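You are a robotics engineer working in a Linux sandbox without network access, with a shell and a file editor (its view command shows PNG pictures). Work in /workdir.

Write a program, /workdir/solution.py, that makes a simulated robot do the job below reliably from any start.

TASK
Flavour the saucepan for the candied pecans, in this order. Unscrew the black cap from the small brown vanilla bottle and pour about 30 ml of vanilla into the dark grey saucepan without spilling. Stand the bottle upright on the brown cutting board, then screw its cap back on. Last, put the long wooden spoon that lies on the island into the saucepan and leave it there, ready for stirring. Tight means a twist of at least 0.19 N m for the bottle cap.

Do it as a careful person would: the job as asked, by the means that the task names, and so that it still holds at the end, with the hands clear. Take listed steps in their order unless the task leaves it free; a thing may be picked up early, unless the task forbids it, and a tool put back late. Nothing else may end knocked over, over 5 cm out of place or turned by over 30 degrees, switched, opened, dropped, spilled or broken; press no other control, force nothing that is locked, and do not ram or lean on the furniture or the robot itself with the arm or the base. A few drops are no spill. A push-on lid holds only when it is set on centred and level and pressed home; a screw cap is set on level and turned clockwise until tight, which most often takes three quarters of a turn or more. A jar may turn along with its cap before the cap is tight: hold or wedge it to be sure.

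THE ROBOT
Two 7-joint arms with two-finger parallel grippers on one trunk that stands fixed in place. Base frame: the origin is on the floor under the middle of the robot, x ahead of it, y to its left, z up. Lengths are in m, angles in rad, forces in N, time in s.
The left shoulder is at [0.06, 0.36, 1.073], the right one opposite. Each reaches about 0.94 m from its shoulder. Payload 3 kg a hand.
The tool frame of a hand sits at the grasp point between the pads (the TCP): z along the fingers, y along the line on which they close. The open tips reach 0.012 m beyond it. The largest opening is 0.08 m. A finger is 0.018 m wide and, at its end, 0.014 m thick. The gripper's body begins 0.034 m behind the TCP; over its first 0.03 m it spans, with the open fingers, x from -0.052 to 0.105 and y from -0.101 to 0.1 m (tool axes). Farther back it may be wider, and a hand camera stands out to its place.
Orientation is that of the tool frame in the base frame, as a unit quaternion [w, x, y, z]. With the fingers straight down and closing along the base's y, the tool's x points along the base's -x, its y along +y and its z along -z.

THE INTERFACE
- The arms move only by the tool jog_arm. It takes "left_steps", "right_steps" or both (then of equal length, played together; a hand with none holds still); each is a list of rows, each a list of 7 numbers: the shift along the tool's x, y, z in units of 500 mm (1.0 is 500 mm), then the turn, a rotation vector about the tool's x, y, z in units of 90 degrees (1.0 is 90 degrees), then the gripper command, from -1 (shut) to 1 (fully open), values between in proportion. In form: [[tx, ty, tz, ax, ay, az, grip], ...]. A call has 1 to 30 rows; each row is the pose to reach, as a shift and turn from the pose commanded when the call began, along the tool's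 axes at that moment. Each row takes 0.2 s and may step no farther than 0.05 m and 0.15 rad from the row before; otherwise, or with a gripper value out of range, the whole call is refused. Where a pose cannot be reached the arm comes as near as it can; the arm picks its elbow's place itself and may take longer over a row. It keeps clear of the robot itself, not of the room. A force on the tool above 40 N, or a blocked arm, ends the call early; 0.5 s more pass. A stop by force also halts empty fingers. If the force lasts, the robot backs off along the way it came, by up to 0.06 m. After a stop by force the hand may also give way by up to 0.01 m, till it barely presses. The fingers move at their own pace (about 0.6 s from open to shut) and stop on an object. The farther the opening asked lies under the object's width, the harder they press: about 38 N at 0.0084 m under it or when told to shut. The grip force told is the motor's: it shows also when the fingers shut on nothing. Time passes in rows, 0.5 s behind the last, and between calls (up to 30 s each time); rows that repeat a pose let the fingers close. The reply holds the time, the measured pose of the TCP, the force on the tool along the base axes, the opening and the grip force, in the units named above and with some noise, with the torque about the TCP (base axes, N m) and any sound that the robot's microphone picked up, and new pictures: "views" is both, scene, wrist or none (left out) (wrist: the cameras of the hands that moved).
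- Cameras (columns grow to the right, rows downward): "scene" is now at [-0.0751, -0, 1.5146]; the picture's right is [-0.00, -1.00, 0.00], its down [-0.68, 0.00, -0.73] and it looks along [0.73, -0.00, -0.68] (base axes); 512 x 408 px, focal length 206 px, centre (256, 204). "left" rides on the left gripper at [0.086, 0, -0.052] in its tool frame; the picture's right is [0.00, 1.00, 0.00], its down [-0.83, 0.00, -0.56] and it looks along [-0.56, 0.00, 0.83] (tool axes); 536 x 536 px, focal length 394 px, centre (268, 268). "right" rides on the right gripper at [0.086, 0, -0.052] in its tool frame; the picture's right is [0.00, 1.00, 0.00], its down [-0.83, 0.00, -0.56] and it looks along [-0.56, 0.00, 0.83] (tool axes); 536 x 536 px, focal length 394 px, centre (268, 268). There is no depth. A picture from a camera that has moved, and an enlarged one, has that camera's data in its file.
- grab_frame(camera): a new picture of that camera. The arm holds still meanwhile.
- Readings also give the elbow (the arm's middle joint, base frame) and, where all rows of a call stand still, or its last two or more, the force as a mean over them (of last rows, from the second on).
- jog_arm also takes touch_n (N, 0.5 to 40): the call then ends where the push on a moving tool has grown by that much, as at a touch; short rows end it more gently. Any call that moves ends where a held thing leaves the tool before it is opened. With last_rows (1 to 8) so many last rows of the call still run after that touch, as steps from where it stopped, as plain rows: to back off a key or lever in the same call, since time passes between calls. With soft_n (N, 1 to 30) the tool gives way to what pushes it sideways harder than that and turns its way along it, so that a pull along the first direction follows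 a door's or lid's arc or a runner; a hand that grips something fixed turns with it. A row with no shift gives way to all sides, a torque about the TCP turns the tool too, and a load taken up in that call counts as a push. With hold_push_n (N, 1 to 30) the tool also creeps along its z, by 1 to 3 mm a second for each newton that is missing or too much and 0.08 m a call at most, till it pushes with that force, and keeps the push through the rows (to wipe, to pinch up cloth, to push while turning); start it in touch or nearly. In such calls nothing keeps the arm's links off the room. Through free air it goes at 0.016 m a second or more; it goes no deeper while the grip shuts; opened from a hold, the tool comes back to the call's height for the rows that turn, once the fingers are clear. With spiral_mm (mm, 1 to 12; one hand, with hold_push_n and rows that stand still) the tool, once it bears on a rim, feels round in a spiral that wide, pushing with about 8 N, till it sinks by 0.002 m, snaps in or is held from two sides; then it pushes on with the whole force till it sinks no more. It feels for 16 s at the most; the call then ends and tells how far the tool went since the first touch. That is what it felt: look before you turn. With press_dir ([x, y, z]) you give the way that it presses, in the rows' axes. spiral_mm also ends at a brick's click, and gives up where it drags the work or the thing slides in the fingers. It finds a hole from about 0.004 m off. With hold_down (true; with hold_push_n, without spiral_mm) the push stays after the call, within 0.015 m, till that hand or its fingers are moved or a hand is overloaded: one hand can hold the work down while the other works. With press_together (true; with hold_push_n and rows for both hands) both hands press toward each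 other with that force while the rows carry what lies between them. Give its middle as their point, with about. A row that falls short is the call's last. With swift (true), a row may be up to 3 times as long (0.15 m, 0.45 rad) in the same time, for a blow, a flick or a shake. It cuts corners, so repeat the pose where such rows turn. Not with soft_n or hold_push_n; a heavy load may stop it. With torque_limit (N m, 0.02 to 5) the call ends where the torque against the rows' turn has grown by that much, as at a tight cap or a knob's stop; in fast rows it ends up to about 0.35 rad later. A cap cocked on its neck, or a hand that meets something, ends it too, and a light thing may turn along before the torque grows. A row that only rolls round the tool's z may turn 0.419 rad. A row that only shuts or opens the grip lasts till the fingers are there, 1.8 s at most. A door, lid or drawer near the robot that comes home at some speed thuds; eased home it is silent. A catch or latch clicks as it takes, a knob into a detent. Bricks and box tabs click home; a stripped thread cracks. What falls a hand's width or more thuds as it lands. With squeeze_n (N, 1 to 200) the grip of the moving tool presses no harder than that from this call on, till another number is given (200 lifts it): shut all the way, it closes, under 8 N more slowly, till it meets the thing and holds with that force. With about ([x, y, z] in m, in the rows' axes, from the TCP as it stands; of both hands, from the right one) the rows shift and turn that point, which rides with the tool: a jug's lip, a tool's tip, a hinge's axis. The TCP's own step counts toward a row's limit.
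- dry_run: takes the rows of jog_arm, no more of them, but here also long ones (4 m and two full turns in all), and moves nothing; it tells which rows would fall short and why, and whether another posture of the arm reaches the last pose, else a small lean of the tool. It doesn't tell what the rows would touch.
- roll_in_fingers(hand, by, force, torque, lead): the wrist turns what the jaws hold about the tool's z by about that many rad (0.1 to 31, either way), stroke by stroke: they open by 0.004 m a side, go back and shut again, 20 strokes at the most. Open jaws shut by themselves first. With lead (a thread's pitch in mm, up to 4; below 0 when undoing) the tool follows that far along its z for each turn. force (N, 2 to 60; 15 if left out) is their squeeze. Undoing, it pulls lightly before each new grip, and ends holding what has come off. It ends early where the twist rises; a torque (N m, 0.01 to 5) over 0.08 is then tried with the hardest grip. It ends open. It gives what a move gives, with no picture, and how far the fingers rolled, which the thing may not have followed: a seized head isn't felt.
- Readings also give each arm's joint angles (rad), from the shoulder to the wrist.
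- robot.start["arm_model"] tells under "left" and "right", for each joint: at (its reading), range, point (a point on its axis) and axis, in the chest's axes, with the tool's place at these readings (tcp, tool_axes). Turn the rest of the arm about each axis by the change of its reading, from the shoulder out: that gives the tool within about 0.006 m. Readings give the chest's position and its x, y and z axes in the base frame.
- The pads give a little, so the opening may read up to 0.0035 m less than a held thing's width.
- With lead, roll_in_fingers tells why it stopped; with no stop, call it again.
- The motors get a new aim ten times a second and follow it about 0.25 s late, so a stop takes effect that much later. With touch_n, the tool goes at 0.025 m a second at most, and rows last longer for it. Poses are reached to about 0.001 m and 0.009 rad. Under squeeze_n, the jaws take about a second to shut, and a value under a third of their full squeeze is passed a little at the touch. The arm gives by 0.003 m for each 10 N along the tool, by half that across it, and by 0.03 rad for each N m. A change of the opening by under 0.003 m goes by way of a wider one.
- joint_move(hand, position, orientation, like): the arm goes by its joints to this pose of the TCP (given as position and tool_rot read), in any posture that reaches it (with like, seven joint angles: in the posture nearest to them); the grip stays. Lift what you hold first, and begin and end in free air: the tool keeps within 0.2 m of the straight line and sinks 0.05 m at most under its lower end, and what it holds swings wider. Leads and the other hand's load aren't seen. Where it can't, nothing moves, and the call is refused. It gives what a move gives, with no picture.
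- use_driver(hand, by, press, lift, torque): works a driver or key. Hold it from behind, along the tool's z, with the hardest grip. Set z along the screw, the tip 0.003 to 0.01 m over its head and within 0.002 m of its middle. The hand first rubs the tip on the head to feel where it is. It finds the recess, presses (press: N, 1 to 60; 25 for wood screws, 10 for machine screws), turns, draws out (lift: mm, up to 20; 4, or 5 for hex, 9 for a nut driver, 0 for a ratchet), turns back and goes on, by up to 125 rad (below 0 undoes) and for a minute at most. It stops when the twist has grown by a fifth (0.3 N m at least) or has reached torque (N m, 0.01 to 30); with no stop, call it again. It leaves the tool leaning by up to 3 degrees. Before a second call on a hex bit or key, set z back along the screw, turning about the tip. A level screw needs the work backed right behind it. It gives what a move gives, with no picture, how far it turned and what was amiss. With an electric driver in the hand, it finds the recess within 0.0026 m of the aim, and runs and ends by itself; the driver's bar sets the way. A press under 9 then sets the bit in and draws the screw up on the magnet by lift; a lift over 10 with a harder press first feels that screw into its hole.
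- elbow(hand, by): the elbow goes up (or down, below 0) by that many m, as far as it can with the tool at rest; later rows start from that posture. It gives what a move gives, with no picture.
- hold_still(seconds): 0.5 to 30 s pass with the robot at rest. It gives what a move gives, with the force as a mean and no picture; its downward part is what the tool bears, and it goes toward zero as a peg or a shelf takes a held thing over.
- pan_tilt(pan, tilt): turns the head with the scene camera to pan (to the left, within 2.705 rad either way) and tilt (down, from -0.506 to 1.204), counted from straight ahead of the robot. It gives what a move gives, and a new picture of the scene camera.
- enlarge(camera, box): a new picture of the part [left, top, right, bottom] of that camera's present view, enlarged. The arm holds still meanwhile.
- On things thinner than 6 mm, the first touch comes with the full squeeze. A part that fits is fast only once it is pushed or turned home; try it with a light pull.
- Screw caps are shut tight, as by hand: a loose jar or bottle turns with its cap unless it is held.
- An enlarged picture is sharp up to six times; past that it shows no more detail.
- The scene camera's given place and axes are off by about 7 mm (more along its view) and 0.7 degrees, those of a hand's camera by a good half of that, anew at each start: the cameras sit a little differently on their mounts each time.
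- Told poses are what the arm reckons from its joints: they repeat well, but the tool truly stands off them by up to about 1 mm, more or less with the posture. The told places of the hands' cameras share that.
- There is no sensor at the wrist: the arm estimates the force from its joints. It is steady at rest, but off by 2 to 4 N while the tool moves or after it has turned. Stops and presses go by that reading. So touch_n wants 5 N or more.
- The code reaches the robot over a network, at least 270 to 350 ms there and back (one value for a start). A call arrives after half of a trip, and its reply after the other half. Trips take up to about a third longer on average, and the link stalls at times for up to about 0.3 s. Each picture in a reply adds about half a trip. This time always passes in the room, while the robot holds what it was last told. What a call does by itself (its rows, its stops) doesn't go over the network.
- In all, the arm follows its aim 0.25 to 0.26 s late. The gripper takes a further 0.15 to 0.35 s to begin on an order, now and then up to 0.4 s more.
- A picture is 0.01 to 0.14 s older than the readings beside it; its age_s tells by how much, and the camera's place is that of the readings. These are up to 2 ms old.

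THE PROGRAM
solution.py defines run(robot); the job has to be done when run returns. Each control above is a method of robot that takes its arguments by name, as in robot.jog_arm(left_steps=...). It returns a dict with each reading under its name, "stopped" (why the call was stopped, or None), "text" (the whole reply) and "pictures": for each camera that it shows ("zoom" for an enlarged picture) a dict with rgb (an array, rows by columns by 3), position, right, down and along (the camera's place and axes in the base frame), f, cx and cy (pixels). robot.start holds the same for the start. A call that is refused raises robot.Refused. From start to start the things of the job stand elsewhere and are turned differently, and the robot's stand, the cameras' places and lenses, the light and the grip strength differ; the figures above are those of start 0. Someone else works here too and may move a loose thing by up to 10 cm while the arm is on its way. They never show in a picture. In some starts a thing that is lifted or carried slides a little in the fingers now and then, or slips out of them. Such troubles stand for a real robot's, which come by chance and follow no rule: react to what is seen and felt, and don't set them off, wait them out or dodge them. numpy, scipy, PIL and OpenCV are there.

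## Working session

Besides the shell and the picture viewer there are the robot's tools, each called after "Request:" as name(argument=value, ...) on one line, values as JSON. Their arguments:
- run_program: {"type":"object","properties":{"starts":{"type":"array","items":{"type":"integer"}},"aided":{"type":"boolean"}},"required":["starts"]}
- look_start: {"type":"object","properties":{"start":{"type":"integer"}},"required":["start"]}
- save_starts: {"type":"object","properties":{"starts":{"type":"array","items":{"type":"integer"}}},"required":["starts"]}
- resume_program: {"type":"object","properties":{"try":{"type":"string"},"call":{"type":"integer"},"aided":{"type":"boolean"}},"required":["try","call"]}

Start 0 reads:
clock: 0.0
left_position: [0.4522, 0.1753, 1.3577]
left_tool_rot: [0.0, 0.0, 1.0, 0.0]
left_wrist_force: [0.0, 0.0, 0.0]
left_ft_torque: [0.0, 0.0, 0.0]
left_finger_gap: 0.08
left_gripper_force: 0.0
left_joint angles: [0.194, -0.295, 0.19, 1.635, 0.056, 1.796, 0.387]
left_elbow: [0.043, 0.347, 1.3992]
right_position: [0.4259, -0.2329, 1.3273]
right_tool_rot: [0.0, 0.0, 1.0, 0.0]
right_wrist_force: [0.0, 0.0, 0.0]
right_ft_torque: [0.0, 0.0, 0.0]
right_finger_gap: 0.08
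right_gripper_force: 0.0
right_joint angles: [0.11, -0.469, 0.155, 1.874, 0.072, 1.731, 0.26]
right_elbow: [-0.0111, -0.3549, 1.392]
chest position: [-0.0001, -0.0001, 1.0731]
chest axes: [[1.0, 0.0, 0.0], [0.0, 1.0, 0.0], [0.0, 0.0, 1.0]]
head pan, tilt: [0.0, 0.749]
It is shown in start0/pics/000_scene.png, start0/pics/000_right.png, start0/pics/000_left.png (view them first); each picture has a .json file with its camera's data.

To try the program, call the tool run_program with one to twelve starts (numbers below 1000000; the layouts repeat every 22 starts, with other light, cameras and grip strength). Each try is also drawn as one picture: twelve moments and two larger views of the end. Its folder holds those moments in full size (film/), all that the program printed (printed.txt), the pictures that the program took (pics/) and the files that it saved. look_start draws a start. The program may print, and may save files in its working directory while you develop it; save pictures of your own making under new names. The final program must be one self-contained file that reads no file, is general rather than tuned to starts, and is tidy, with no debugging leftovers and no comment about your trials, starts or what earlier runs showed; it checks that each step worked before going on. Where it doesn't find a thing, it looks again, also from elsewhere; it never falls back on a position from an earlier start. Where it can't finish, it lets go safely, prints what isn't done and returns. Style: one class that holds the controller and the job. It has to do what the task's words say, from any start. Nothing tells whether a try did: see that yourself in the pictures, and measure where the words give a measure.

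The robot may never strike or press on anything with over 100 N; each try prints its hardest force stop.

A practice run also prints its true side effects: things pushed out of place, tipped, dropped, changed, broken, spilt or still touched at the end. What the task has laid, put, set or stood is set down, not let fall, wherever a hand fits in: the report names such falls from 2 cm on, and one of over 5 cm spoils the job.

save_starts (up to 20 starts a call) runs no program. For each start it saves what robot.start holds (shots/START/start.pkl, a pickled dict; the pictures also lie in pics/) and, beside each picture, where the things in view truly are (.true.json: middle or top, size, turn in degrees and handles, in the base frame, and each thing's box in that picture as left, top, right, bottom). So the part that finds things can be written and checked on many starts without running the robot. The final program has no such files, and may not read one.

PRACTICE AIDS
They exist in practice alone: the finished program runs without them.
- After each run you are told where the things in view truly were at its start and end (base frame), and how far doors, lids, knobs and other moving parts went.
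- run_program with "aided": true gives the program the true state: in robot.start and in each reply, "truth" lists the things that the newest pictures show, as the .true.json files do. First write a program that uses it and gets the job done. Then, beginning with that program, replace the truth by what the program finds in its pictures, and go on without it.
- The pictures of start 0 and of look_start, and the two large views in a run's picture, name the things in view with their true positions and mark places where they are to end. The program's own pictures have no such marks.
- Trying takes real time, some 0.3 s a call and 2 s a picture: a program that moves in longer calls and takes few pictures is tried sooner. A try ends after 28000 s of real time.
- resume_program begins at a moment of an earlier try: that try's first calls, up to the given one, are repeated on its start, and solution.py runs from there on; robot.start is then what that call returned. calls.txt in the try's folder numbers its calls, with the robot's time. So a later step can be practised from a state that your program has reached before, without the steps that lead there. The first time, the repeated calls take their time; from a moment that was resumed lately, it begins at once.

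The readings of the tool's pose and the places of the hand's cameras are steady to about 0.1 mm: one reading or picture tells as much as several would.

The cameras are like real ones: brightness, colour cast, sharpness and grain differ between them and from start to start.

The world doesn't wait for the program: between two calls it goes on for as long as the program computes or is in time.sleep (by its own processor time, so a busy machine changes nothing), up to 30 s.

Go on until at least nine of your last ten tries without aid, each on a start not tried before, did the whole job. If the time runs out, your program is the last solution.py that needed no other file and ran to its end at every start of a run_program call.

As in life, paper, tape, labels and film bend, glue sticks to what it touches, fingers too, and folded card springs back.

```bash
cd /workdir; ls -laR . | head -50; cat start0/pics/*.json; nproc; free -g; python3 -V
```

```text
.:
total 16
drwxr-xr-x  4 agent agent 4096 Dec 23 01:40 .
drwxr-xr-x 22 root  root  4096 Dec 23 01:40 ..
drwxr-xr-x  2 agent agent 4096 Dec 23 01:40 pics
drwxr-xr-x  3 agent agent 4096 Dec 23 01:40 start0

./pics:
total 8
drwxr-xr-x 2 agent agent 4096 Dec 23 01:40 .
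drwxr-xr-x 4 agent agent 4096 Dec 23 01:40 ..

./start0:
total 12
drwxr-xr-x 3 agent agent 4096 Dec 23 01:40 .
drwxr-xr-x 4 agent agent 4096 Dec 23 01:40 ..
drwxr-xr-x 2 agent agent 4096 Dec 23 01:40 pics

./start0/pics:
total 1188
drwxr-xr-x 2 agent agent   4096 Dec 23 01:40 .
drwxr-xr-x 3 agent agent   4096 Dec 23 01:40 ..
-rw-r--r-- 1 agent agent    197 Jan  1  1970 000_left.json
-rw-r--r-- 1 agent agent 395633 Jan  1  1970 000_left.png
-rw-r--r-- 1 agent agent    193 Jan  1  1970 000_right.json
-rw-r--r-- 1 agent agent 457230 Jan  1  1970 000_right.png
-rw-r--r-- 1 agent agent    194 Jan  1  1970 000_scene.json
-rw-r--r-- 1 agent agent 339769 Jan  1  1970 000_scene.png
{"position": [0.3668, 0.1743, 1.4094], "right": [-0.0002, 1.0, -0.0006], "down": [0.8274, 0.0005, 0.5616], "along": [0.5616, -0.0004, -0.8274], "f": 393.8, "cx": 268.0, "cy": 268.0, "age_s": 0.045}{"position": [0.3385, -0.2334, 1.3797], "right": [-0.0009, 1.0, -0.0005], "down": [0.8273, 0.0011, 0.5618], "along": [0.5618, 0.0, -0.8273], "f": 393.8, "cx": 268.0, "cy": 268.0, "age_s": 0.02}{"position": [-0.0751, -0.0, 1.5146], "right": [-0.0002, -1.0, 0.0], "down": [-0.6803, 0.0001, -0.7329], "along": [0.7329, -0.0001, -0.6803], "f": 206.1, "cx": 256.0, "cy": 204.0, "age_s": 0.03}2
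               total        used        free      shared  buff/cache   available
Mem:               3           0           3           0           0           3
Swap:              0           0           0
Python 3.13.15
```

View /workdir/start0/pics/000_scene.png

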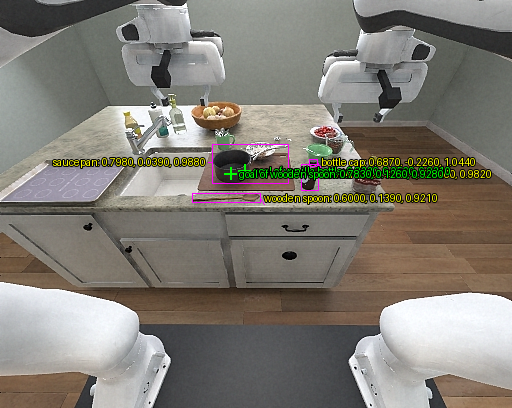

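View /workdir/start0/pics/000_right.png

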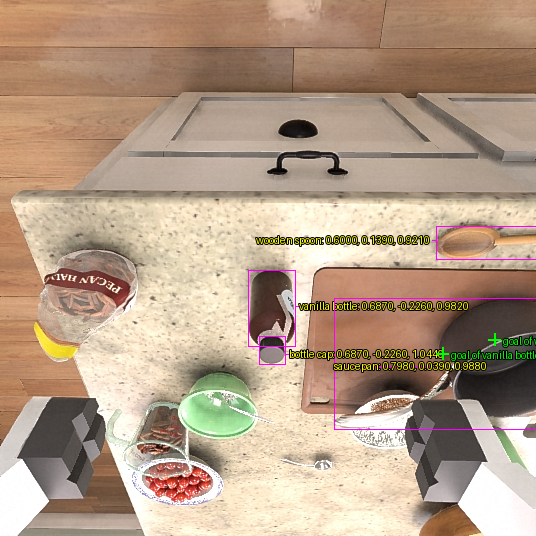

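View /workdir/start0/pics/000_left.png

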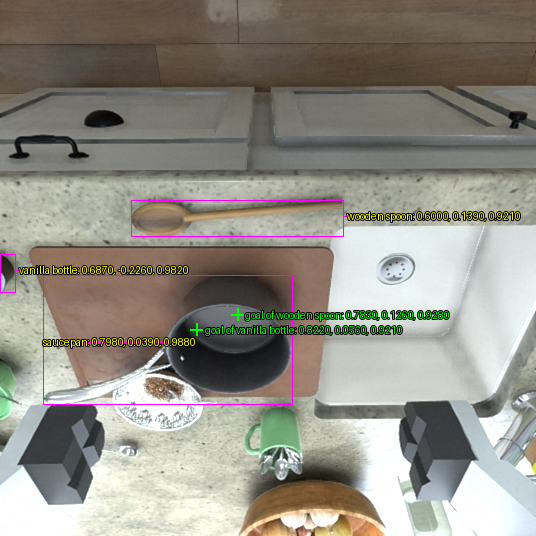

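Request:
save_starts(starts=[0,1,2,3,4,5,6,7,8,9,10,11,12,13,14,15,16,17,18,19])

```text
shots/0: start.pkl, pics/000_scene.true.json, pics/000_right.true.json, pics/000_left.true.json
shots/1: start.pkl, pics/000_scene.true.json, pics/000_right.true.json, pics/000_left.true.json
shots/2: start.pkl, pics/000_scene.true.json, pics/000_right.true.json, pics/000_left.true.json
shots/3: start.pkl, pics/000_scene.true.json, pics/000_right.true.json, pics/000_left.true.json
shots/4: start.pkl, pics/000_scene.true.json, pics/000_right.true.json, pics/000_left.true.json
shots/5: start.pkl, pics/000_scene.true.json, pics/000_right.true.json, pics/000_left.true.json
shots/6: start.pkl, pics/000_scene.true.json, pics/000_right.true.json, pics/000_left.true.json
shots/7: start.pkl, pics/000_scene.true.json, pics/000_right.true.json, pics/000_left.true.json
shots/8: start.pkl, pics/000_scene.true.json, pics/000_right.true.json, pics/000_left.true.json
shots/9: start.pkl, pics/000_scene.true.json, pics/000_right.true.json, pics/000_left.true.json
shots/10: start.pkl, pics/000_scene.true.json, pics/000_right.true.json, pics/000_left.true.json
shots/11: start.pkl, pics/000_scene.true.json, pics/000_right.true.json, pics/000_left.true.json
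shots/12: start.pkl, pics/000_scene.true.json, pics/000_right.true.json, pics/000_left.true.json
shots/13: start.pkl, pics/000_scene.true.json, pics/000_right.true.json, pics/000_left.true.json
shots/14: start.pkl, pics/000_scene.true.json, pics/000_right.true.json, pics/000_left.true.json
shots/15: start.pkl, pics/000_scene.true.json, pics/000_right.true.json, pics/000_left.true.json
shots/16: start.pkl, pics/000_scene.true.json, pics/000_right.true.json, pics/000_left.true.json
shots/17: start.pkl, pics/000_scene.true.json, pics/000_right.true.json, pics/000_left.true.json
shots/18: start.pkl, pics/000_scene.true.json, pics/000_right.true.json, pics/000_left.true.json
shots/19: start.pkl, pics/000_scene.true.json, pics/000_right.true.json, pics/000_left.true.json
```

Request:
save_starts(starts=[20,21,22,23,24,25,26,27,28,29,30,31,32,33,34,35,36,37,38,39])

```text
shots/20: start.pkl, pics/000_scene.true.json, pics/000_right.true.json, pics/000_left.true.json
shots/21: start.pkl, pics/000_scene.true.json, pics/000_right.true.json, pics/000_left.true.json
shots/22: start.pkl, pics/000_scene.true.json, pics/000_right.true.json, pics/000_left.true.json
shots/23: start.pkl, pics/000_scene.true.json, pics/000_right.true.json, pics/000_left.true.json
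shots/24: start.pkl, pics/000_scene.true.json, pics/000_right.true.json, pics/000_left.true.json
shots/25: start.pkl, pics/000_scene.true.json, pics/000_right.true.json, pics/000_left.true.json
shots/26: start.pkl, pics/000_scene.true.json, pics/000_right.true.json, pics/000_left.true.json
shots/27: start.pkl, pics/000_scene.true.json, pics/000_right.true.json, pics/000_left.true.json
shots/28: start.pkl, pics/000_scene.true.json, pics/000_right.true.json, pics/000_left.true.json
shots/29: start.pkl, pics/000_scene.true.json, pics/000_right.true.json, pics/000_left.true.json
shots/30: start.pkl, pics/000_scene.true.json, pics/000_right.true.json, pics/000_left.true.json
shots/31: start.pkl, pics/000_scene.true.json, pics/000_right.true.json, pics/000_left.true.json
shots/32: start.pkl, pics/000_scene.true.json, pics/000_right.true.json, pics/000_left.true.json
shots/33: start.pkl, pics/000_scene.true.json, pics/000_right.true.json, pics/000_left.true.json
shots/34: start.pkl, pics/000_scene.true.json, pics/000_right.true.json, pics/000_left.true.json
shots/35: start.pkl, pics/000_scene.true.json, pics/000_right.true.json, pics/000_left.true.json
shots/36: start.pkl, pics/000_scene.true.json, pics/000_right.true.json, pics/000_left.true.json
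shots/37: start.pkl, pics/000_scene.true.json, pics/000_right.true.json, pics/000_left.true.json
shots/38: start.pkl, pics/000_scene.true.json, pics/000_right.true.json, pics/000_left.true.json
shots/39: start.pkl, pics/000_scene.true.json, pics/000_right.true.json, pics/000_left.true.json
```

```bash
cd /workdir; ls shots/0/pics; for f in shots/0/pics/*.true.json; do echo $f; cat $f; echo; done; python3 -c "
import pickle,pprint
d=pickle.load(open('shots/0/start.pkl','rb'))
for k,v in d.items():
    if k=='pictures':
        for c,p in v.items(): print(c,{a:(b if a!='rgb' else (b.shape,b.dtype)) for a,b in p.items()})
    else: print(k,':',v)
"; pip list 2>/dev/null
```

```text
000_left.json
000_left.png
000_left.true.json
000_right.json
000_right.png
000_right.true.json
000_scene.json
000_scene.png
000_scene.true.json
shots/0/pics/000_left.true.json
{"time_s": 0.0, "things": [{"name": "vanilla bottle", "centre": [0.687, -0.226, 0.982], "size": [0.06, 0.06, 0.134], "yaw": -179.0, "tilt": 0, "foot_top_z": [0.915, 1.049], "box": [0, 254, 15, 292]}, {"name": "saucepan", "centre": [0.798, 0.039, 0.988], "size": [0.359, 0.182, 0.133], "yaw": -80.0, "tilt": 0, "foot_top_z": [0.921, 1.054], "handles": [[0.819, -0.076, 1.045]], "box": [43, 275, 292, 404]}, {"name": "cutting board", "top": [0.822, 0.056, 0.921], "size": [0.4, 0.3], "yaw": 90.0}, {"name": "wooden spoon", "centre": [0.6, 0.139, 0.921], "size": [0.29, 0.049, 0.012], "yaw": -85.0, "tilt": 0, "foot_top_z": [0.915, 0.927], "box": [131, 200, 343, 236]}, {"name": "bottle cap", "centre": [0.687, -0.226, 1.044], "size": [0.03, 0.03, 0.017], "yaw": -179.0, "tilt": 0, "foot_top_z": [1.035, 1.052]}]}
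shots/0/pics/000_right.true.json
{"time_s": 0.0, "things": [{"name": "vanilla bottle", "centre": [0.687, -0.226, 0.982], "size": [0.06, 0.06, 0.134], "yaw": -179.0, "tilt": 0, "foot_top_z": [0.915, 1.049], "box": [248, 270, 295, 346]}, {"name": "saucepan", "centre": [0.798, 0.039, 0.988], "size": [0.359, 0.182, 0.133], "yaw": -80.0, "tilt": 0, "foot_top_z": [0.921, 1.054], "handles": [[0.819, -0.076, 1.045]], "box": [334, 298, 536, 429]}, {"name": "cutting board", "top": [0.822, 0.056, 0.921], "size": [0.4, 0.3], "yaw": 90.0}, {"name": "wooden spoon", "centre": [0.6, 0.139, 0.921], "size": [0.29, 0.049, 0.012], "yaw": -85.0, "tilt": 0, "foot_top_z": [0.915, 0.927], "box": [436, 226, 536, 259]}, {"name": "bottle cap", "centre": [0.687, -0.226, 1.044], "size": [0.03, 0.03, 0.017], "yaw": -179.0, "tilt": 0, "foot_top_z": [1.035, 1.052], "box": [259, 336, 285, 364]}]}
shots/0/pics/000_scene.true.json
{"time_s": 0.0, "things": [{"name": "vanilla bottle", "centre": [0.687, -0.226, 0.982], "size": [0.06, 0.06, 0.134], "yaw": -179.0, "tilt": 0, "foot_top_z": [0.915, 1.049], "box": [301, 164, 318, 190]}, {"name": "saucepan", "centre": [0.798, 0.039, 0.988], "size": [0.359, 0.182, 0.133], "yaw": -80.0, "tilt": 0, "foot_top_z": [0.921, 1.054], "handles": [[0.819, -0.076, 1.045]], "box": [212, 144, 288, 183]}, {"name": "cutting board", "top": [0.822, 0.056, 0.921], "size": [0.4, 0.3], "yaw": 90.0}, {"name": "wooden spoon", "centre": [0.6, 0.139, 0.921], "size": [0.29, 0.049, 0.012], "yaw": -85.0, "tilt": 0, "foot_top_z": [0.915, 0.927], "box": [192, 193, 260, 202]}, {"name": "bottle cap", "centre": [0.687, -0.226, 1.044], "size": [0.03, 0.03, 0.017], "yaw": -179.0, "tilt": 0, "foot_top_z": [1.035, 1.052], "box": [309, 159, 317, 166]}]}
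stopped : None
text : clock: 0.0
left_position: [0.4522, 0.1753, 1.3577]
left_tool_rot: [0.0, 0.0, 1.0, 0.0]
left_wrist_force: [0.0, 0.0, 0.0]
left_ft_torque: [0.0, 0.0, 0.0]
left_finger_gap: 0.08
left_gripper_force: 0.0
left_joint angles: [0.194, -0.295, 0.19, 1.635, 0.056, 1.796, 0.387]
left_elbow: [0.043, 0.347, 1.3992]
right_position: [0.4259, -0.2329, 1.3273]
right_tool_rot: [0.0, 0.0, 1.0, 0.0]
right_wrist_force: [0.0, 0.0, 0.0]
right_ft_torque: [0.0, 0.0, 0.0]
right_finger_gap: 0.08
right_gripper_force: 0.0
right_joint angles: [0.11, -0.469, 0.155, 1.874, 0.072, 1.731, 0.26]
right_elbow: [-0.0111, -0.3549, 1.392]
chest position: [-0.0001, -0.0001, 1.0731]
chest axes: [[1.0, 0.0, 0.0], [0.0, 1.0, 0.0], [0.0, 0.0, 1.0]]
head pan, tilt: [0.0, 0.749]
clock : 0.0
left_position : [0.4522, 0.1753, 1.3577]
left_tool_rot : [0.0, 0.0, 1.0, 0.0]
left_wrist_force : [0.0, 0.0, 0.0]
left_ft_torque : [0.0, 0.0, 0.0]
left_finger_gap : 0.08
left_gripper_force : 0.0
left_joint angles : [0.194, -0.295, 0.19, 1.635, 0.056, 1.796, 0.387]
left_elbow : [0.043, 0.347, 1.3992]
right_position : [0.4259, -0.2329, 1.3273]
right_tool_rot : [0.0, 0.0, 1.0, 0.0]
right_wrist_force : [0.0, 0.0, 0.0]
right_ft_torque : [0.0, 0.0, 0.0]
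right_finger_gap : 0.08
right_gripper_force : 0.0
right_joint angles : [0.11, -0.469, 0.155, 1.874, 0.072, 1.731, 0.26]
right_elbow : [-0.0111, -0.3549, 1.392]
chest position : [-0.0001, -0.0001, 1.0731]
chest axes : [[1.0, 0.0, 0.0], [0.0, 1.0, 0.0], [0.0, 0.0, 1.0]]
head pan, tilt : [0.0, 0.749]
scene {'position': array([-0.0751, -0.    ,  1.5146]), 'right': array([-2.e-04, -1.e+00,  0.e+00]), 'down': array([-6.803e-01,  1.000e-04, -7.329e-01]), 'along': array([ 7.329e-01, -1.000e-04, -6.803e-01]), 'f': 206.1, 'cx': 256.0, 'cy': 204.0, 'age_s': 0.03, 'rgb': ((408, 512, 3), dtype('uint8'))}
right {'position': array([ 0.3385, -0.2334,  1.3797]), 'right': array([-9.e-04,  1.e+00, -5.e-04]), 'down': array([0.8273, 0.0011, 0.5618]), 'along': array([ 0.5618,  0.    , -0.8273]), 'f': 393.8, 'cx': 268.0, 'cy': 268.0, 'age_s': 0.02, 'rgb': ((536, 536, 3), dtype('uint8'))}
left {'position': array([0.3668, 0.1743, 1.4094]), 'right': array([-2.e-04,  1.e+00, -6.e-04]), 'down': array([8.274e-01, 5.000e-04, 5.616e-01]), 'along': array([ 5.616e-01, -4.000e-04, -8.274e-01]), 'f': 393.8, 'cx': 268.0, 'cy': 268.0, 'age_s': 0.045, 'rgb': ((536, 536, 3), dtype('uint8'))}
arm_model : {'left': {'at': [0.19338, -0.29479, 0.18989, 1.6359, 0.0562, 1.79507, 0.38764], 'range': [[-2.86234, 2.86234], [-1.72788, 1.72788], [-2.86234, 2.86234], [0.10472, 3.03687], [-2.86234, 2.86234], [-0.57596, 3.12414], [-3.64774, 2.07694]], 'point': [[0.06, 0.36, 0.0], [0.06, 0.36, 0.0], [-0.0301, 0.3776, 0.3024], [0.043, 0.3475, 0.3259], [0.3709, 0.2085, 0.4916], [0.3709, 0.2085, 0.4916], [0.4524, 0.1752, 0.3846]], 'axis': [[0.0, 0.0, -1.0], [0.1922, 0.9814, 0.0], [0.285, -0.0558, -0.9569], [0.366, 0.929, 0.0548], [-0.9026, 0.3687, -0.2224], [0.3781, 0.9258, 0.0], [0.0, 0.0, 1.0]], 'slides': [False, False, False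, False, False, False, False], 'tcp': [0.4523, 0.1753, 0.2846], 'tool_axes': [[-1.0, 0.0002, 0.0], [0.0002, 1.0, 0.0], [0.0, 0.0, -1.0]]}, 'right': {'at': [0.11065, -0.46984, 0.15481, 1.87518, 0.07086, 1.73067, 0.2597], 'range': [[-2.86234, 2.86234], [-1.72788, 1.72788], [-2.86234, 2.86234], [0.10472, 3.03687], [-2.86234, 2.86234], [-0.57596, 3.12414], [-3.64774, 2.07694]], 'point': [[0.06, -0.36, 0.0], [0.06, -0.36, 0.0], [-0.0822, -0.3758, 0.2818], [-0.0113, -0.3551, 0.3187], [0.3408, -0.2553, 0.4611], [0.3408, -0.2553, 0.4611], [0.4259, -0.2326, 0.3541]], 'axis': [[0.0, 0.0, 1.0], [-0.1105, 0.9939, 0.0], [-0.4499, -0.05, 0.8917], [-0.2458, 0.9668, -0.0698], [0.954, 0.254, 0.1594], [-0.2574, 0.9663, 0.0001], [0.0002, 0.0002, -1.0]], 'slides': [False, False, False, False, False, False, False], 'tcp': [0.4259, -0.2326, 0.2541], 'tool_axes': [[-1.0, -0.0005, -0.0002], [-0.0005, 1.0, 0.0002], [0.0002, 0.0002, -1.0]]}}
```

```bash
cd /workdir; mkdir -p dev; cat > dev/common.py <<'E'
import json,pickle,numpy as np,glob
def truth(s):
    T={}
    for c in ('scene','left','right'):
        for t in json.load(open(f'/workdir/shots/{s}/pics/000_{c}.true.json'))['things']:
            T.setdefault(t['name'],t)
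    return T
def start(s): return pickle.load(open(f'/workdir/shots/{s}/start.pkl','rb'))
E
cd dev; python3 -c "
from common import *
for s in range(40):
    T=truth(s);d=start(s)
    print('---',s,d['left_position'],d['right_position'],d['head pan, tilt'],d['chest position'])
    for n,t in sorted(T.items()): print('   ',n,t.get('centre',t.get('top')),t['size'],t['yaw'],t.get('foot_top_z'),t.get('handles',''))
"; python3 -c "import cv2,scipy,numpy;print(cv2.__version__,scipy.__version__,numpy.__version__)"; python3 -c "import torch"; python3 -c "import sklearn"; python3 -c "import matplotlib"; which gcc g++
```

```text
--- 0 [0.4522, 0.1753, 1.3577] [0.4259, -0.2329, 1.3273] [0.0, 0.749] [-0.0001, -0.0001, 1.0731]
    bottle cap [0.687, -0.226, 1.044] [0.03, 0.03, 0.017] -179.0 [1.035, 1.052] 
    cutting board [0.822, 0.056, 0.921] [0.4, 0.3] 90.0 None 
    saucepan [0.798, 0.039, 0.988] [0.359, 0.182, 0.133] -80.0 [0.921, 1.054] [[0.819, -0.076, 1.045]]
    vanilla bottle [0.687, -0.226, 0.982] [0.06, 0.06, 0.134] -179.0 [0.915, 1.049] 
    wooden spoon [0.6, 0.139, 0.921] [0.29, 0.049, 0.012] -85.0 [0.915, 0.927] 
--- 1 [0.5431, 0.2515, 1.3469] [0.6042, -0.3311, 1.3028] [0.063, 0.49] [0.0001, 0.0, 1.073]
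4.12.0 1.16.1 2.3.5Traceback (most recent call last):
  File "<string>", line 6, in <module>
    for n,t in sorted(T.items()): print('   ',n,t.get('centre',t.get('top')),t['size'],t['yaw'],t.get('foot_top_z'),t.get('handles',''))
                                                                             ~^^^^^^^^
KeyError: 'size'
Traceback (most recent call last):
  File "<string>", line 1, in <module>
    import torch
ModuleNotFoundError: No module named 'torch'
Traceback (most recent call last):
  File "<string>", line 1, in <module>
    import sklearn
ModuleNotFoundError: No module named 'sklearn'
Traceback (most recent call last):
  File "<string>", line 1, in <module>
    import matplotlib
ModuleNotFoundError: No module named 'matplotlib'
which: no gcc in (/usr/local/sbin:/usr/local/bin:/usr/sbin:/usr/bin:/sbin:/bin)
which: no g++ in (/usr/local/sbin:/usr/local/bin:/usr/sbin:/usr/bin:/sbin:/bin)
```

```bash
cd /workdir/dev; python3 -c "
from common import *
for s in range(26):
    T=truth(s);d=start(s)
    print('---',s,d['left_position'],d['right_position'],d['head pan, tilt'],d['left_tool_rot'],d['right_tool_rot'])
    for n,t in sorted(T.items()): 
        if 'size' in t: print('   ',n,t.get('centre',t.get('top')),t['size'],t['yaw'],t.get('foot_top_z'),t.get('handles',''))
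        else: print('   ',t)
"
```

```text
--- 0 [0.4522, 0.1753, 1.3577] [0.4259, -0.2329, 1.3273] [0.0, 0.749] [0.0, 0.0, 1.0, 0.0] [0.0, 0.0, 1.0, 0.0]
    bottle cap [0.687, -0.226, 1.044] [0.03, 0.03, 0.017] -179.0 [1.035, 1.052] 
    cutting board [0.822, 0.056, 0.921] [0.4, 0.3] 90.0 None 
    saucepan [0.798, 0.039, 0.988] [0.359, 0.182, 0.133] -80.0 [0.921, 1.054] [[0.819, -0.076, 1.045]]
    vanilla bottle [0.687, -0.226, 0.982] [0.06, 0.06, 0.134] -179.0 [0.915, 1.049] 
    wooden spoon [0.6, 0.139, 0.921] [0.29, 0.049, 0.012] -85.0 [0.915, 0.927] 
--- 1 [0.5431, 0.2515, 1.3469] [0.6042, -0.3311, 1.3028] [0.063, 0.49] [-0.001, 0.0, 1.0, 0.001] [-0.001, -0.001, 1.0, 0.0]
    {'name': 'bag of pecans', 'centre': [0.61, -0.365, 0.97], 'corners': [[0.584, -0.418, 0.958], [0.642, -0.41, 0.933], [0.642, -0.32, 0.949], [0.593, -0.307, 0.984]], 'top_z': 1.081, 'box': [352, 229, 388, 275]}
    bottle cap [0.733, -0.29, 1.044] [0.03, 0.03, 0.017] 4.0 [1.035, 1.052] 
    cutting board [0.772, 0.156, 0.921] [0.4, 0.3] 90.0 None 
    saucepan [0.748, 0.139, 0.988] [0.359, 0.182, 0.133] -80.0 [0.921, 1.054] [[0.769, 0.025, 1.045]]
    vanilla bottle [0.733, -0.29, 0.982] [0.06, 0.06, 0.134] 4.0 [0.915, 1.049] 
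    wooden spoon [0.538, 0.113, 0.921] [0.29, 0.049, 0.012] -81.0 [0.915, 0.927] 
--- 2 [0.4372, 0.2103, 1.3605] [0.5104, -0.1653, 1.2687] [0.164, 0.757] [0.0, 0.0, 1.0, 0.0] [-0.001, 0.001, 1.0, 0.0]
    {'name': 'bag of pecans', 'centre': [0.61, -0.365, 0.97], 'corners': [[0.583, -0.418, 0.958], [0.642, -0.411, 0.933], [0.642, -0.321, 0.949], [0.593, -0.307, 0.984]], 'top_z': 1.081, 'box': [387, 166, 432, 216]}
    bottle cap [0.637, -0.217, 1.044] [0.03, 0.03, 0.017] 120.0 [1.035, 1.052] 
    cutting board [0.772, 0.156, 0.921] [0.4, 0.3] 90.0 None 
    saucepan [0.748, 0.139, 0.988] [0.359, 0.182, 0.133] -80.0 [0.921, 1.054] [[0.769, 0.024, 1.045]]
    vanilla bottle [0.637, -0.217, 0.982] [0.06, 0.06, 0.134] 120.0 [0.915, 1.049] 
    wooden spoon [0.55, 0.18, 0.921] [0.29, 0.049, 0.012] 90.0 [0.915, 0.927] 
--- 3 [0.4683, 0.1285, 1.3347] [0.4441, -0.1956, 1.365] [0.012, 0.67] [0.0, 0.0, 1.0, 0.0] [0.0, 0.001, 1.0, -0.001]
    bottle cap [0.53, -0.287, 1.044] [0.03, 0.03, 0.017] -71.0 [1.035, 1.052] 
    cutting board [0.722, 0.106, 0.921] [0.4, 0.3] 90.0 None 
    saucepan [0.698, 0.089, 0.988] [0.359, 0.182, 0.133] -80.0 [0.921, 1.054] [[0.719, -0.026, 1.045]]
    vanilla bottle [0.53, -0.287, 0.982] [0.06, 0.06, 0.134] -70.0 [0.915, 1.049] 
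    wooden spoon [0.479, 0.231, 0.921] [0.29, 0.049, 0.012] -94.0 [0.915, 0.927] 
--- 4 [0.4558, 0.1654, 1.3323] [0.5576, -0.2679, 1.3299] [0.237, 0.668] [0.0, 0.0, 1.0, 0.0] [0.0, 0.0, 1.0, 0.0]
    {'name': 'bag of pecans', 'centre': [0.61, -0.365, 0.97], 'corners': [[0.583, -0.418, 0.958], [0.642, -0.411, 0.933], [0.642, -0.321, 0.949], [0.593, -0.307, 0.984]], 'top_z': 1.081, 'box': [389, 200, 431, 245]}
    bottle cap [0.598, -0.192, 1.044] [0.03, 0.03, 0.017] 84.0 [1.035, 1.052] 
    cutting board [0.772, 0.156, 0.921] [0.4, 0.3] 90.0 None 
    saucepan [0.748, 0.139, 0.988] [0.359, 0.182, 0.133] -80.0 [0.921, 1.054] [[0.769, 0.024, 1.045]]
    vanilla bottle [0.598, -0.192, 0.982] [0.06, 0.06, 0.134] 84.0 [0.915, 1.049] 
    wooden spoon [0.546, 0.205, 0.921] [0.29, 0.049, 0.012] -78.0 [0.915, 0.927] 
--- 5 [0.5213, 0.2571, 1.3569] [0.5245, -0.1848, 1.2989] [0.08, 0.536] [0.0, 0.0, 1.0, 0.0] [0.0, 0.0, 1.0, 0.0]
    {'name': 'bag of pecans', 'centre': [0.61, -0.415, 0.97], 'corners': [[0.583, -0.468, 0.958], [0.642, -0.461, 0.933], [0.642, -0.371, 0.949], [0.593, -0.357, 0.984]], 'top_z': 1.081, 'box': [355, 219, 388, 258]}
    bottle cap [0.708, -0.226, 1.044] [0.03, 0.03, 0.017] 159.0 [1.035, 1.052] 
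    cutting board [0.772, 0.106, 0.921] [0.4, 0.3] 90.0 None 
    saucepan [0.748, 0.089, 0.988] [0.359, 0.182, 0.133] -80.0 [0.921, 1.054] [[0.769, -0.026, 1.045]]
    vanilla bottle [0.708, -0.226, 0.982] [0.06, 0.06, 0.134] 159.0 [0.915, 1.049] 
    wooden spoon [0.554, 0.117, 0.921] [0.29, 0.049, 0.012] 83.0 [0.915, 0.927] 
--- 6 [0.4511, 0.1794, 1.365] [0.4568, -0.287, 1.2741] [0.03, 0.672] [0.0, 0.0, 1.0, 0.0] [0.0, 0.0, 1.0, 0.0]
    {'name': 'bag of pecans', 'centre': [0.61, -0.465, 0.97], 'corners': [[0.583, -0.518, 0.958], [0.642, -0.511, 0.933], [0.642, -0.421, 0.949], [0.593, -0.407, 0.984]], 'top_z': 1.081, 'box': [383, 179, 425, 228]}
    bottle cap [0.536, -0.238, 1.044] [0.03, 0.03, 0.017] 68.0 [1.035, 1.052] 
    cutting board [0.772, 0.056, 0.921] [0.4, 0.3] 90.0 None 
    saucepan [0.748, 0.039, 0.988] [0.359, 0.182, 0.133] -80.0 [0.921, 1.054] [[0.769, -0.076, 1.045]]
    vanilla bottle [0.536, -0.238, 0.982] [0.06, 0.06, 0.134] 68.0 [0.915, 1.049] 
    wooden spoon [0.55, 0.08, 0.921] [0.29, 0.049, 0.012] 90.0 [0.915, 0.927] 
--- 7 [0.585, 0.2884, 1.3287] [0.5629, -0.3198, 1.2978] [0.08, 0.761] [0.0, 0.0, 1.0, 0.0] [0.001, 0.0, 1.0, 0.0]
    {'name': 'bag of pecans', 'centre': [0.66, -0.415, 0.97], 'corners': [[0.633, -0.468, 0.958], [0.692, -0.461, 0.933], [0.692, -0.371, 0.949], [0.643, -0.357, 0.984]], 'top_z': 1.081, 'box': [348, 158, 379, 196]}
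    bottle cap [0.747, -0.241, 1.044] [0.03, 0.03, 0.017] 93.0 [1.035, 1.052] 
    cutting board [0.822, 0.106, 0.921] [0.4, 0.3] 90.0 None 
    saucepan [0.798, 0.089, 0.988] [0.359, 0.182, 0.133] -80.0 [0.921, 1.054] [[0.819, -0.026, 1.045]]
    vanilla bottle [0.747, -0.241, 0.982] [0.06, 0.06, 0.134] 93.0 [0.915, 1.049] 
    wooden spoon [0.579, 0.048, 0.921] [0.29, 0.049, 0.012] 90.0 [0.915, 0.927] 
--- 8 [0.5112, 0.3158, 1.3563] [0.4906, -0.2161, 1.2681] [0.209, 0.529] [0.001, 0.0, 1.0, 0.0] [0.0, 0.0, 1.0, 0.0]
    {'name': 'bag of pecans', 'centre': [0.66, -0.365, 0.97], 'corners': [[0.633, -0.418, 0.958], [0.692, -0.411, 0.933], [0.692, -0.321, 0.949], [0.643, -0.307, 0.984]], 'top_z': 1.081, 'box': [398, 222, 441, 273]}
    bottle cap [0.698, -0.15, 1.044] [0.03, 0.03, 0.017] 142.0 [1.035, 1.052] 
    cutting board [0.822, 0.156, 0.921] [0.4, 0.3] 90.0 None 
    saucepan [0.798, 0.139, 0.988] [0.359, 0.182, 0.133] -80.0 [0.921, 1.054] [[0.819, 0.024, 1.045]]
    vanilla bottle [0.698, -0.15, 0.982] [0.06, 0.06, 0.134] 142.0 [0.915, 1.049] 
    wooden spoon [0.593, 0.223, 0.921] [0.29, 0.049, 0.012] 88.0 [0.915, 0.927] 
--- 9 [0.4519, 0.1772, 1.3544] [0.4884, -0.1711, 1.3399] [0.211, 0.695] [0.0, -0.001, 1.0, 0.0] [0.002, -0.001, 1.0, 0.0]
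    bottle cap [0.543, -0.182, 1.044] [0.03, 0.03, 0.017] 168.0 [1.035, 1.052] 
    cutting board [0.572, 0.106, 0.921] [0.4, 0.3] 90.0 None 
    saucepan [0.548, 0.089, 0.988] [0.359, 0.182, 0.133] -80.0 [0.921, 1.054] [[0.569, -0.025, 1.045]]
    small green bowl [0.656, -0.262, 0.949] [0.131, 0.128, 0.069] 90.0 [0.915, 0.984] 
    sugar spoon [0.656, -0.234, 0.962] [0.145, 0.03, 0.015] -88.0 [0.916, 1.009] 
    vanilla bottle [0.543, -0.182, 0.982] [0.06, 0.06, 0.134] 168.0 [0.915, 1.049] 
    wooden spoon [0.34, 0.072, 0.921] [0.29, 0.049, 0.012] 95.0 [0.915, 0.927] 
--- 10 [0.4993, 0.3025, 1.31] [0.4756, -0.0953, 1.3342] [0.288, 0.492] [0.0, 0.0, 1.0, 0.0] [0.0, 0.0, 1.0, 0.0]
    bottle cap [0.591, -0.11, 1.044] [0.03, 0.03, 0.017] -98.0 [1.035, 1.052] 
    cutting board [0.772, 0.156, 0.921] [0.4, 0.3] 90.0 None 
    saucepan [0.748, 0.139, 0.988] [0.359, 0.182, 0.133] -80.0 [0.921, 1.054] [[0.769, 0.024, 1.045]]
    vanilla bottle [0.591, -0.11, 0.982] [0.06, 0.06, 0.134] -98.0 [0.915, 1.049] 
    wooden spoon [0.529, 0.26, 0.921] [0.29, 0.049, 0.012] 94.0 [0.915, 0.927] 
--- 11 [0.4944, 0.2011, 1.3309] [0.5545, -0.2508, 1.276] [0.11, 0.482] [0.0, -0.001, 1.0, 0.0] [0.0, 0.0, 1.0, 0.0]
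    {'name': 'bag of pecans', 'centre': [0.66, -0.415, 0.97], 'corners': [[0.634, -0.468, 0.958], [0.692, -0.46, 0.933], [0.692, -0.37, 0.949], [0.643, -0.357, 0.984]], 'top_z': 1.081, 'box': [380, 231, 418, 277]}
    bottle cap [0.665, -0.176, 1.044] [0.03, 0.03, 0.017] 2.0 [1.035, 1.052] 
    cutting board [0.822, 0.106, 0.921] [0.4, 0.3] 90.0 None 
    saucepan [0.798, 0.089, 0.988] [0.359, 0.182, 0.133] -80.0 [0.921, 1.054] [[0.819, -0.025, 1.045]]
    vanilla bottle [0.665, -0.176, 0.982] [0.06, 0.06, 0.134] 2.0 [0.915, 1.049] 
    wooden spoon [0.6, 0.13, 0.921] [0.29, 0.049, 0.012] 90.0 [0.915, 0.927] 
--- 12 [0.5466, 0.1868, 1.2791] [0.4902, -0.2824, 1.3286] [0.099, 0.653] [0.0, 0.0, 1.0, 0.0] [-0.001, -0.002, 1.0, -0.001]
    {'name': 'bag of pecans', 'centre': [0.66, -0.465, 0.97], 'corners': [[0.633, -0.518, 0.958], [0.692, -0.511, 0.933], [0.692, -0.421, 0.949], [0.643, -0.407, 0.984]], 'top_z': 1.081, 'box': [395, 182, 437, 231]}
    bottle cap [0.733, -0.229, 1.044] [0.03, 0.03, 0.017] 117.0 [1.035, 1.052] 
    cutting board [0.822, 0.056, 0.921] [0.4, 0.3] 90.0 None 
    saucepan [0.798, 0.039, 0.988] [0.359, 0.182, 0.133] -80.0 [0.921, 1.054] [[0.819, -0.076, 1.045]]
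    vanilla bottle [0.733, -0.229, 0.982] [0.06, 0.06, 0.134] 117.0 [0.915, 1.049] 
    wooden spoon [0.6, 0.08, 0.921] [0.29, 0.049, 0.012] 90.0 [0.915, 0.927] 
--- 13 [0.5499, 0.2351, 1.323] [0.5903, -0.169, 1.2687] [-0.051, 0.684] [0.0, 0.0, 1.0, 0.0] [0.001, 0.0, 1.0, 0.0]
    {'name': 'bag of pecans', 'centre': [0.61, -0.415, 0.97], 'corners': [[0.584, -0.468, 0.958], [0.642, -0.46, 0.933], [0.642, -0.37, 0.949], [0.593, -0.357, 0.984]], 'top_z': 1.081, 'box': [343, 168, 378, 213]}
    bottle cap [0.538, -0.075, 1.044] [0.03, 0.03, 0.017] 90.0 [1.035, 1.052] 
    cutting board [0.772, 0.106, 0.921] [0.4, 0.3] 90.0 None 
    saucepan [0.748, 0.089, 0.988] [0.359, 0.182, 0.133] -80.0 [0.921, 1.054] [[0.769, -0.025, 1.045]]
    small green bowl [0.856, -0.262, 0.949] [0.131, 0.128, 0.069] 90.0 [0.915, 0.984] 
    sugar spoon [0.856, -0.234, 0.962] [0.145, 0.03, 0.015] -88.0 [0.916, 1.009] 
    vanilla bottle [0.538, -0.075, 0.982] [0.06, 0.06, 0.134] 90.0 [0.915, 1.049] 
    wooden spoon [0.55, 0.13, 0.921] [0.29, 0.049, 0.012] 90.0 [0.915, 0.927] 
--- 14 [0.6013, 0.3192, 1.2903] [0.446, -0.1909, 1.3715] [0.108, 0.574] [0.0, 0.0, 1.0, 0.0] [0.0, 0.0, 1.0, 0.0]
    bottle cap [0.601, -0.172, 1.044] [0.03, 0.03, 0.017] 155.0 [1.035, 1.052] 
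    cutting board [0.722, 0.106, 0.921] [0.4, 0.3] 90.0 None 
    saucepan [0.698, 0.089, 0.988] [0.359, 0.182, 0.133] -80.0 [0.921, 1.054] [[0.719, -0.026, 1.045]]
    vanilla bottle [0.601, -0.172, 0.982] [0.06, 0.06, 0.134] 155.0 [0.915, 1.049] 
    wooden spoon [0.5, 0.13, 0.921] [0.29, 0.049, 0.012] 90.0 [0.915, 0.927] 
--- 15 [0.5646, 0.2014, 1.3297] [0.5318, -0.2069, 1.3213] [-0.106, 0.627] [0.0, 0.0, 1.0, 0.0] [0.001, -0.001, 1.0, 0.001]
    {'name': 'bag of pecans', 'centre': [0.61, -0.415, 0.97], 'corners': [[0.583, -0.468, 0.958], [0.642, -0.461, 0.933], [0.642, -0.371, 0.949], [0.593, -0.357, 0.984]], 'top_z': 1.081, 'box': [329, 179, 363, 225]}
    bottle cap [0.741, -0.178, 1.044] [0.03, 0.03, 0.017] -10.0 [1.035, 1.052] 
    cutting board [0.772, 0.106, 0.921] [0.4, 0.3] 90.0 None 
    saucepan [0.748, 0.089, 0.988] [0.359, 0.182, 0.133] -80.0 [0.921, 1.054] [[0.769, -0.026, 1.045]]
    vanilla bottle [0.741, -0.178, 0.982] [0.06, 0.06, 0.134] -10.0 [0.915, 1.049] 
    wooden spoon [0.55, 0.13, 0.921] [0.29, 0.049, 0.012] 90.0 [0.915, 0.927] 
--- 16 [0.4938, 0.2847, 1.3402] [0.6024, -0.2256, 1.2798] [0.075, 0.775] [0.0, -0.001, 1.0, 0.0] [0.0, 0.0, 1.0, 0.0]
    {'name': 'bag of pecans', 'centre': [0.56, -0.415, 0.97], 'corners': [[0.534, -0.468, 0.958], [0.592, -0.46, 0.933], [0.592, -0.37, 0.949], [0.543, -0.357, 0.984]], 'top_z': 1.081, 'box': [377, 169, 420, 217]}
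    bottle cap [0.497, -0.072, 1.044] [0.03, 0.03, 0.017] -80.0 [1.035, 1.052] 
    cutting board [0.722, 0.106, 0.921] [0.4, 0.3] 90.0 None 
    saucepan [0.698, 0.089, 0.988] [0.359, 0.182, 0.133] -80.0 [0.921, 1.054] [[0.719, -0.025, 1.045]]
    small green bowl [0.806, -0.262, 0.949] [0.131, 0.128, 0.069] 90.0 [0.915, 0.984] 
    sugar spoon [0.806, -0.234, 0.962] [0.145, 0.03, 0.015] -88.0 [0.916, 1.009] 
    vanilla bottle [0.497, -0.072, 0.982] [0.06, 0.06, 0.134] -80.0 [0.915, 1.049] 
    wooden spoon [0.5, 0.13, 0.921] [0.29, 0.049, 0.012] 90.0 [0.915, 0.927] 
--- 17 [0.582, 0.256, 1.2958] [0.5006, -0.1907, 1.3259] [0.026, 0.752] [-0.001, 0.0, 1.0, 0.0] [-0.001, 0.0, 1.0, 0.0]
    bottle cap [0.556, -0.224, 1.044] [0.03, 0.03, 0.017] 164.0 [1.035, 1.052] 
    cutting board [0.772, 0.056, 0.921] [0.4, 0.3] 90.0 None 
    saucepan [0.748, 0.039, 0.988] [0.359, 0.182, 0.133] -80.0 [0.921, 1.054] [[0.769, -0.076, 1.045]]
    vanilla bottle [0.556, -0.224, 0.982] [0.06, 0.06, 0.134] 164.0 [0.915, 1.049] 
    wooden spoon [0.527, 0.124, 0.921] [0.29, 0.049, 0.012] -85.0 [0.915, 0.927] 
--- 18 [0.4654, 0.1357, 1.336] [0.5656, -0.3563, 1.277] [-0.113, 0.78] [0.0, 0.0, 1.0, 0.0] [0.001, -0.001, 1.0, -0.001]
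    {'name': 'bag of pecans', 'centre': [0.61, -0.465, 0.97], 'corners': [[0.583, -0.518, 0.958], [0.642, -0.511, 0.933], [0.642, -0.421, 0.949], [0.593, -0.407, 0.984]], 'top_z': 1.081, 'box': [321, 153, 347, 189]}
    bottle cap [0.583, -0.247, 1.044] [0.03, 0.03, 0.017] -157.0 [1.035, 1.052] 
    cutting board [0.772, 0.056, 0.921] [0.4, 0.3] 90.0 None 
    saucepan [0.748, 0.039, 0.988] [0.359, 0.182, 0.133] -80.0 [0.921, 1.054] [[0.769, -0.076, 1.045]]
    small green bowl [0.856, -0.313, 0.949] [0.131, 0.128, 0.069] 90.0 [0.915, 0.984] 
    sugar spoon [0.856, -0.285, 0.962] [0.145, 0.03, 0.015] -88.0 [0.916, 1.009] 
    vanilla bottle [0.583, -0.247, 0.982] [0.06, 0.06, 0.134] -157.0 [0.915, 1.049] 
    wooden spoon [0.545, -0.029, 0.921] [0.29, 0.049, 0.012] -100.0 [0.915, 0.927] 
--- 19 [0.5224, 0.3719, 1.2738] [0.5137, -0.1325, 1.2699] [0.133, 0.719] [0.001, 0.001, 1.0, 0.0] [-0.001, -0.001, 1.0, 0.0]
    {'name': 'bag of pecans', 'centre': [0.61, -0.365, 0.97], 'corners': [[0.583, -0.418, 0.958], [0.642, -0.411, 0.933], [0.642, -0.321, 0.949], [0.593, -0.307, 0.984]], 'top_z': 1.081, 'box': [364, 179, 402, 223]}
    bottle cap [0.555, -0.072, 1.044] [0.03, 0.03, 0.017] 114.0 [1.035, 1.052] 
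    cutting board [0.772, 0.156, 0.921] [0.4, 0.3] 90.0 None 
    saucepan [0.748, 0.139, 0.988] [0.359, 0.182, 0.133] -80.0 [0.921, 1.054] [[0.769, 0.024, 1.045]]
    vanilla bottle [0.555, -0.072, 0.982] [0.06, 0.06, 0.134] 114.0 [0.915, 1.049] 
    wooden spoon [0.55, 0.18, 0.921] [0.29, 0.049, 0.012] 90.0 [0.915, 0.927] 
--- 20 [0.4919, 0.2257, 1.37] [0.5022, -0.2083, 1.3566] [0.045, 0.62] [0.001, 0.0, 1.0, 0.0] [0.0, 0.0, 1.0, 0.0]
    bottle cap [0.69, -0.271, 1.044] [0.03, 0.03, 0.017] 78.0 [1.035, 1.052] 
    cutting board [0.822, 0.106, 0.921] [0.4, 0.3] 90.0 None 
    saucepan [0.798, 0.089, 0.988] [0.359, 0.182, 0.133] -80.0 [0.921, 1.054] [[0.819, -0.026, 1.045]]
    vanilla bottle [0.69, -0.271, 0.982] [0.06, 0.06, 0.134] 78.0 [0.915, 1.049] 
    wooden spoon [0.578, 0.291, 0.921] [0.29, 0.049, 0.012] -95.0 [0.915, 0.927] 
--- 21 [0.4832, 0.1745, 1.327] [0.4988, -0.2102, 1.3414] [0.127, 0.597] [0.0, 0.0, 1.0, 0.0] [0.0, 0.0, 1.0, 0.0]
    {'name': 'bag of pecans', 'centre': [0.51, -0.315, 0.97], 'corners': [[0.483, -0.368, 0.958], [0.542, -0.361, 0.933], [0.542, -0.271, 0.949], [0.493, -0.257, 0.984]], 'top_z': 1.081, 'box': [367, 226, 411, 278]}
    bottle cap [0.62, -0.271, 1.044] [0.03, 0.03, 0.017] -128.0 [1.035, 1.052] 
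    cutting board [0.672, 0.206, 0.921] [0.4, 0.3] 90.0 None 
    saucepan [0.648, 0.189, 0.988] [0.359, 0.182, 0.133] -80.0 [0.921, 1.054] [[0.669, 0.074, 1.045]]
    vanilla bottle [0.62, -0.271, 0.982] [0.06, 0.06, 0.134] -128.0 [0.915, 1.049] 
    wooden spoon [0.455, 0.182, 0.921] [0.29, 0.049, 0.012] -82.0 [0.915, 0.927] 
--- 22 [0.4488, 0.1828, 1.3005] [0.4146, -0.2518, 1.3637] [-0.091, 0.447] [0.0, 0.001, 1.0, 0.002] [0.0, 0.0, 1.0, 0.0]
    bottle cap [0.687, -0.226, 1.044] [0.03, 0.03, 0.017] -179.0 [1.035, 1.052] 
    cutting board [0.822, 0.056, 0.921] [0.4, 0.3] 90.0 None 
    saucepan [0.798, 0.039, 0.988] [0.359, 0.182, 0.133] -80.0 [0.921, 1.054] [[0.819, -0.076, 1.045]]
    vanilla bottle [0.687, -0.226, 0.982] [0.06, 0.06, 0.134] -179.0 [0.915, 1.049] 
    wooden spoon [0.6, 0.139, 0.921] [0.29, 0.049, 0.012] -85.0 [0.915, 0.927] 
--- 23 [0.4445, 0.1939, 1.3115] [0.5359, -0.2611, 1.3625] [0.084, 0.522] [0.0, 0.0, 1.0, 0.0] [0.0, 0.0, 1.0, 0.0]
    {'name': 'bag of pecans', 'centre': [0.61, -0.365, 0.97], 'corners': [[0.583, -0.418, 0.958], [0.642, -0.411, 0.933], [0.642, -0.321, 0.949], [0.593, -0.307, 0.984]], 'top_z': 1.081, 'box': [361, 223, 398, 269]}
    bottle cap [0.733, -0.29, 1.044] [0.03, 0.03, 0.017] 4.0 [1.035, 1.052] 
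    cutting board [0.772, 0.156, 0.921] [0.4, 0.3] 90.0 None 
    saucepan [0.748, 0.139, 0.988] [0.359, 0.182, 0.133] -80.0 [0.921, 1.054] [[0.769, 0.024, 1.045]]
    vanilla bottle [0.733, -0.29, 0.982] [0.06, 0.06, 0.134] 4.0 [0.915, 1.049] 
    wooden spoon [0.538, 0.113, 0.921] [0.29, 0.049, 0.012] -81.0 [0.915, 0.927] 
--- 24 [0.5218, 0.3016, 1.3487] [0.5177, -0.2514, 1.2781] [0.096, 0.579] [0.001, 0.0, 1.0, 0.0] [0.0, 0.0, 1.0, 0.0]
    {'name': 'bag of pecans', 'centre': [0.61, -0.365, 0.97], 'corners': [[0.584, -0.418, 0.958], [0.642, -0.41, 0.933], [0.642, -0.32, 0.949], [0.593, -0.307, 0.984]], 'top_z': 1.081, 'box': [357, 210, 394, 256]}
    bottle cap [0.637, -0.217, 1.044] [0.03, 0.03, 0.017] 120.0 [1.035, 1.052] 
    cutting board [0.772, 0.156, 0.921] [0.4, 0.3] 90.0 None 
    saucepan [0.748, 0.139, 0.988] [0.359, 0.182, 0.133] -80.0 [0.921, 1.054] [[0.769, 0.025, 1.045]]
    vanilla bottle [0.637, -0.217, 0.982] [0.06, 0.06, 0.134] 120.0 [0.915, 1.049] 
    wooden spoon [0.55, 0.18, 0.921] [0.29, 0.049, 0.012] 90.0 [0.915, 0.927] 
--- 25 [0.4517, 0.1757, 1.3005] [0.4315, -0.2216, 1.3527] [0.084, 0.656] [-0.002, 0.0, 1.0, 0.0] [0.0, 0.0, 1.0, 0.0]
    {'name': 'bag of pecans', 'centre': [0.56, -0.415, 0.97], 'corners': [[0.533, -0.468, 0.958], [0.592, -0.461, 0.933], [0.592, -0.371, 0.949], [0.543, -0.357, 0.984]], 'top_z': 1.081, 'box': [375, 200, 416, 246]}
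    bottle cap [0.53, -0.287, 1.044] [0.03, 0.03, 0.017] -71.0 [1.035, 1.052] 
    cutting board [0.722, 0.106, 0.921] [0.4, 0.3] 90.0 None 
    saucepan [0.698, 0.089, 0.988] [0.359, 0.182, 0.133] -80.0 [0.921, 1.054] [[0.719, -0.026, 1.045]]
    vanilla bottle [0.53, -0.287, 0.982] [0.06, 0.06, 0.134] -70.0 [0.915, 1.049] 
    wooden spoon [0.479, 0.231, 0.921] [0.29, 0.049, 0.012] -94.0 [0.915, 0.927] 
```

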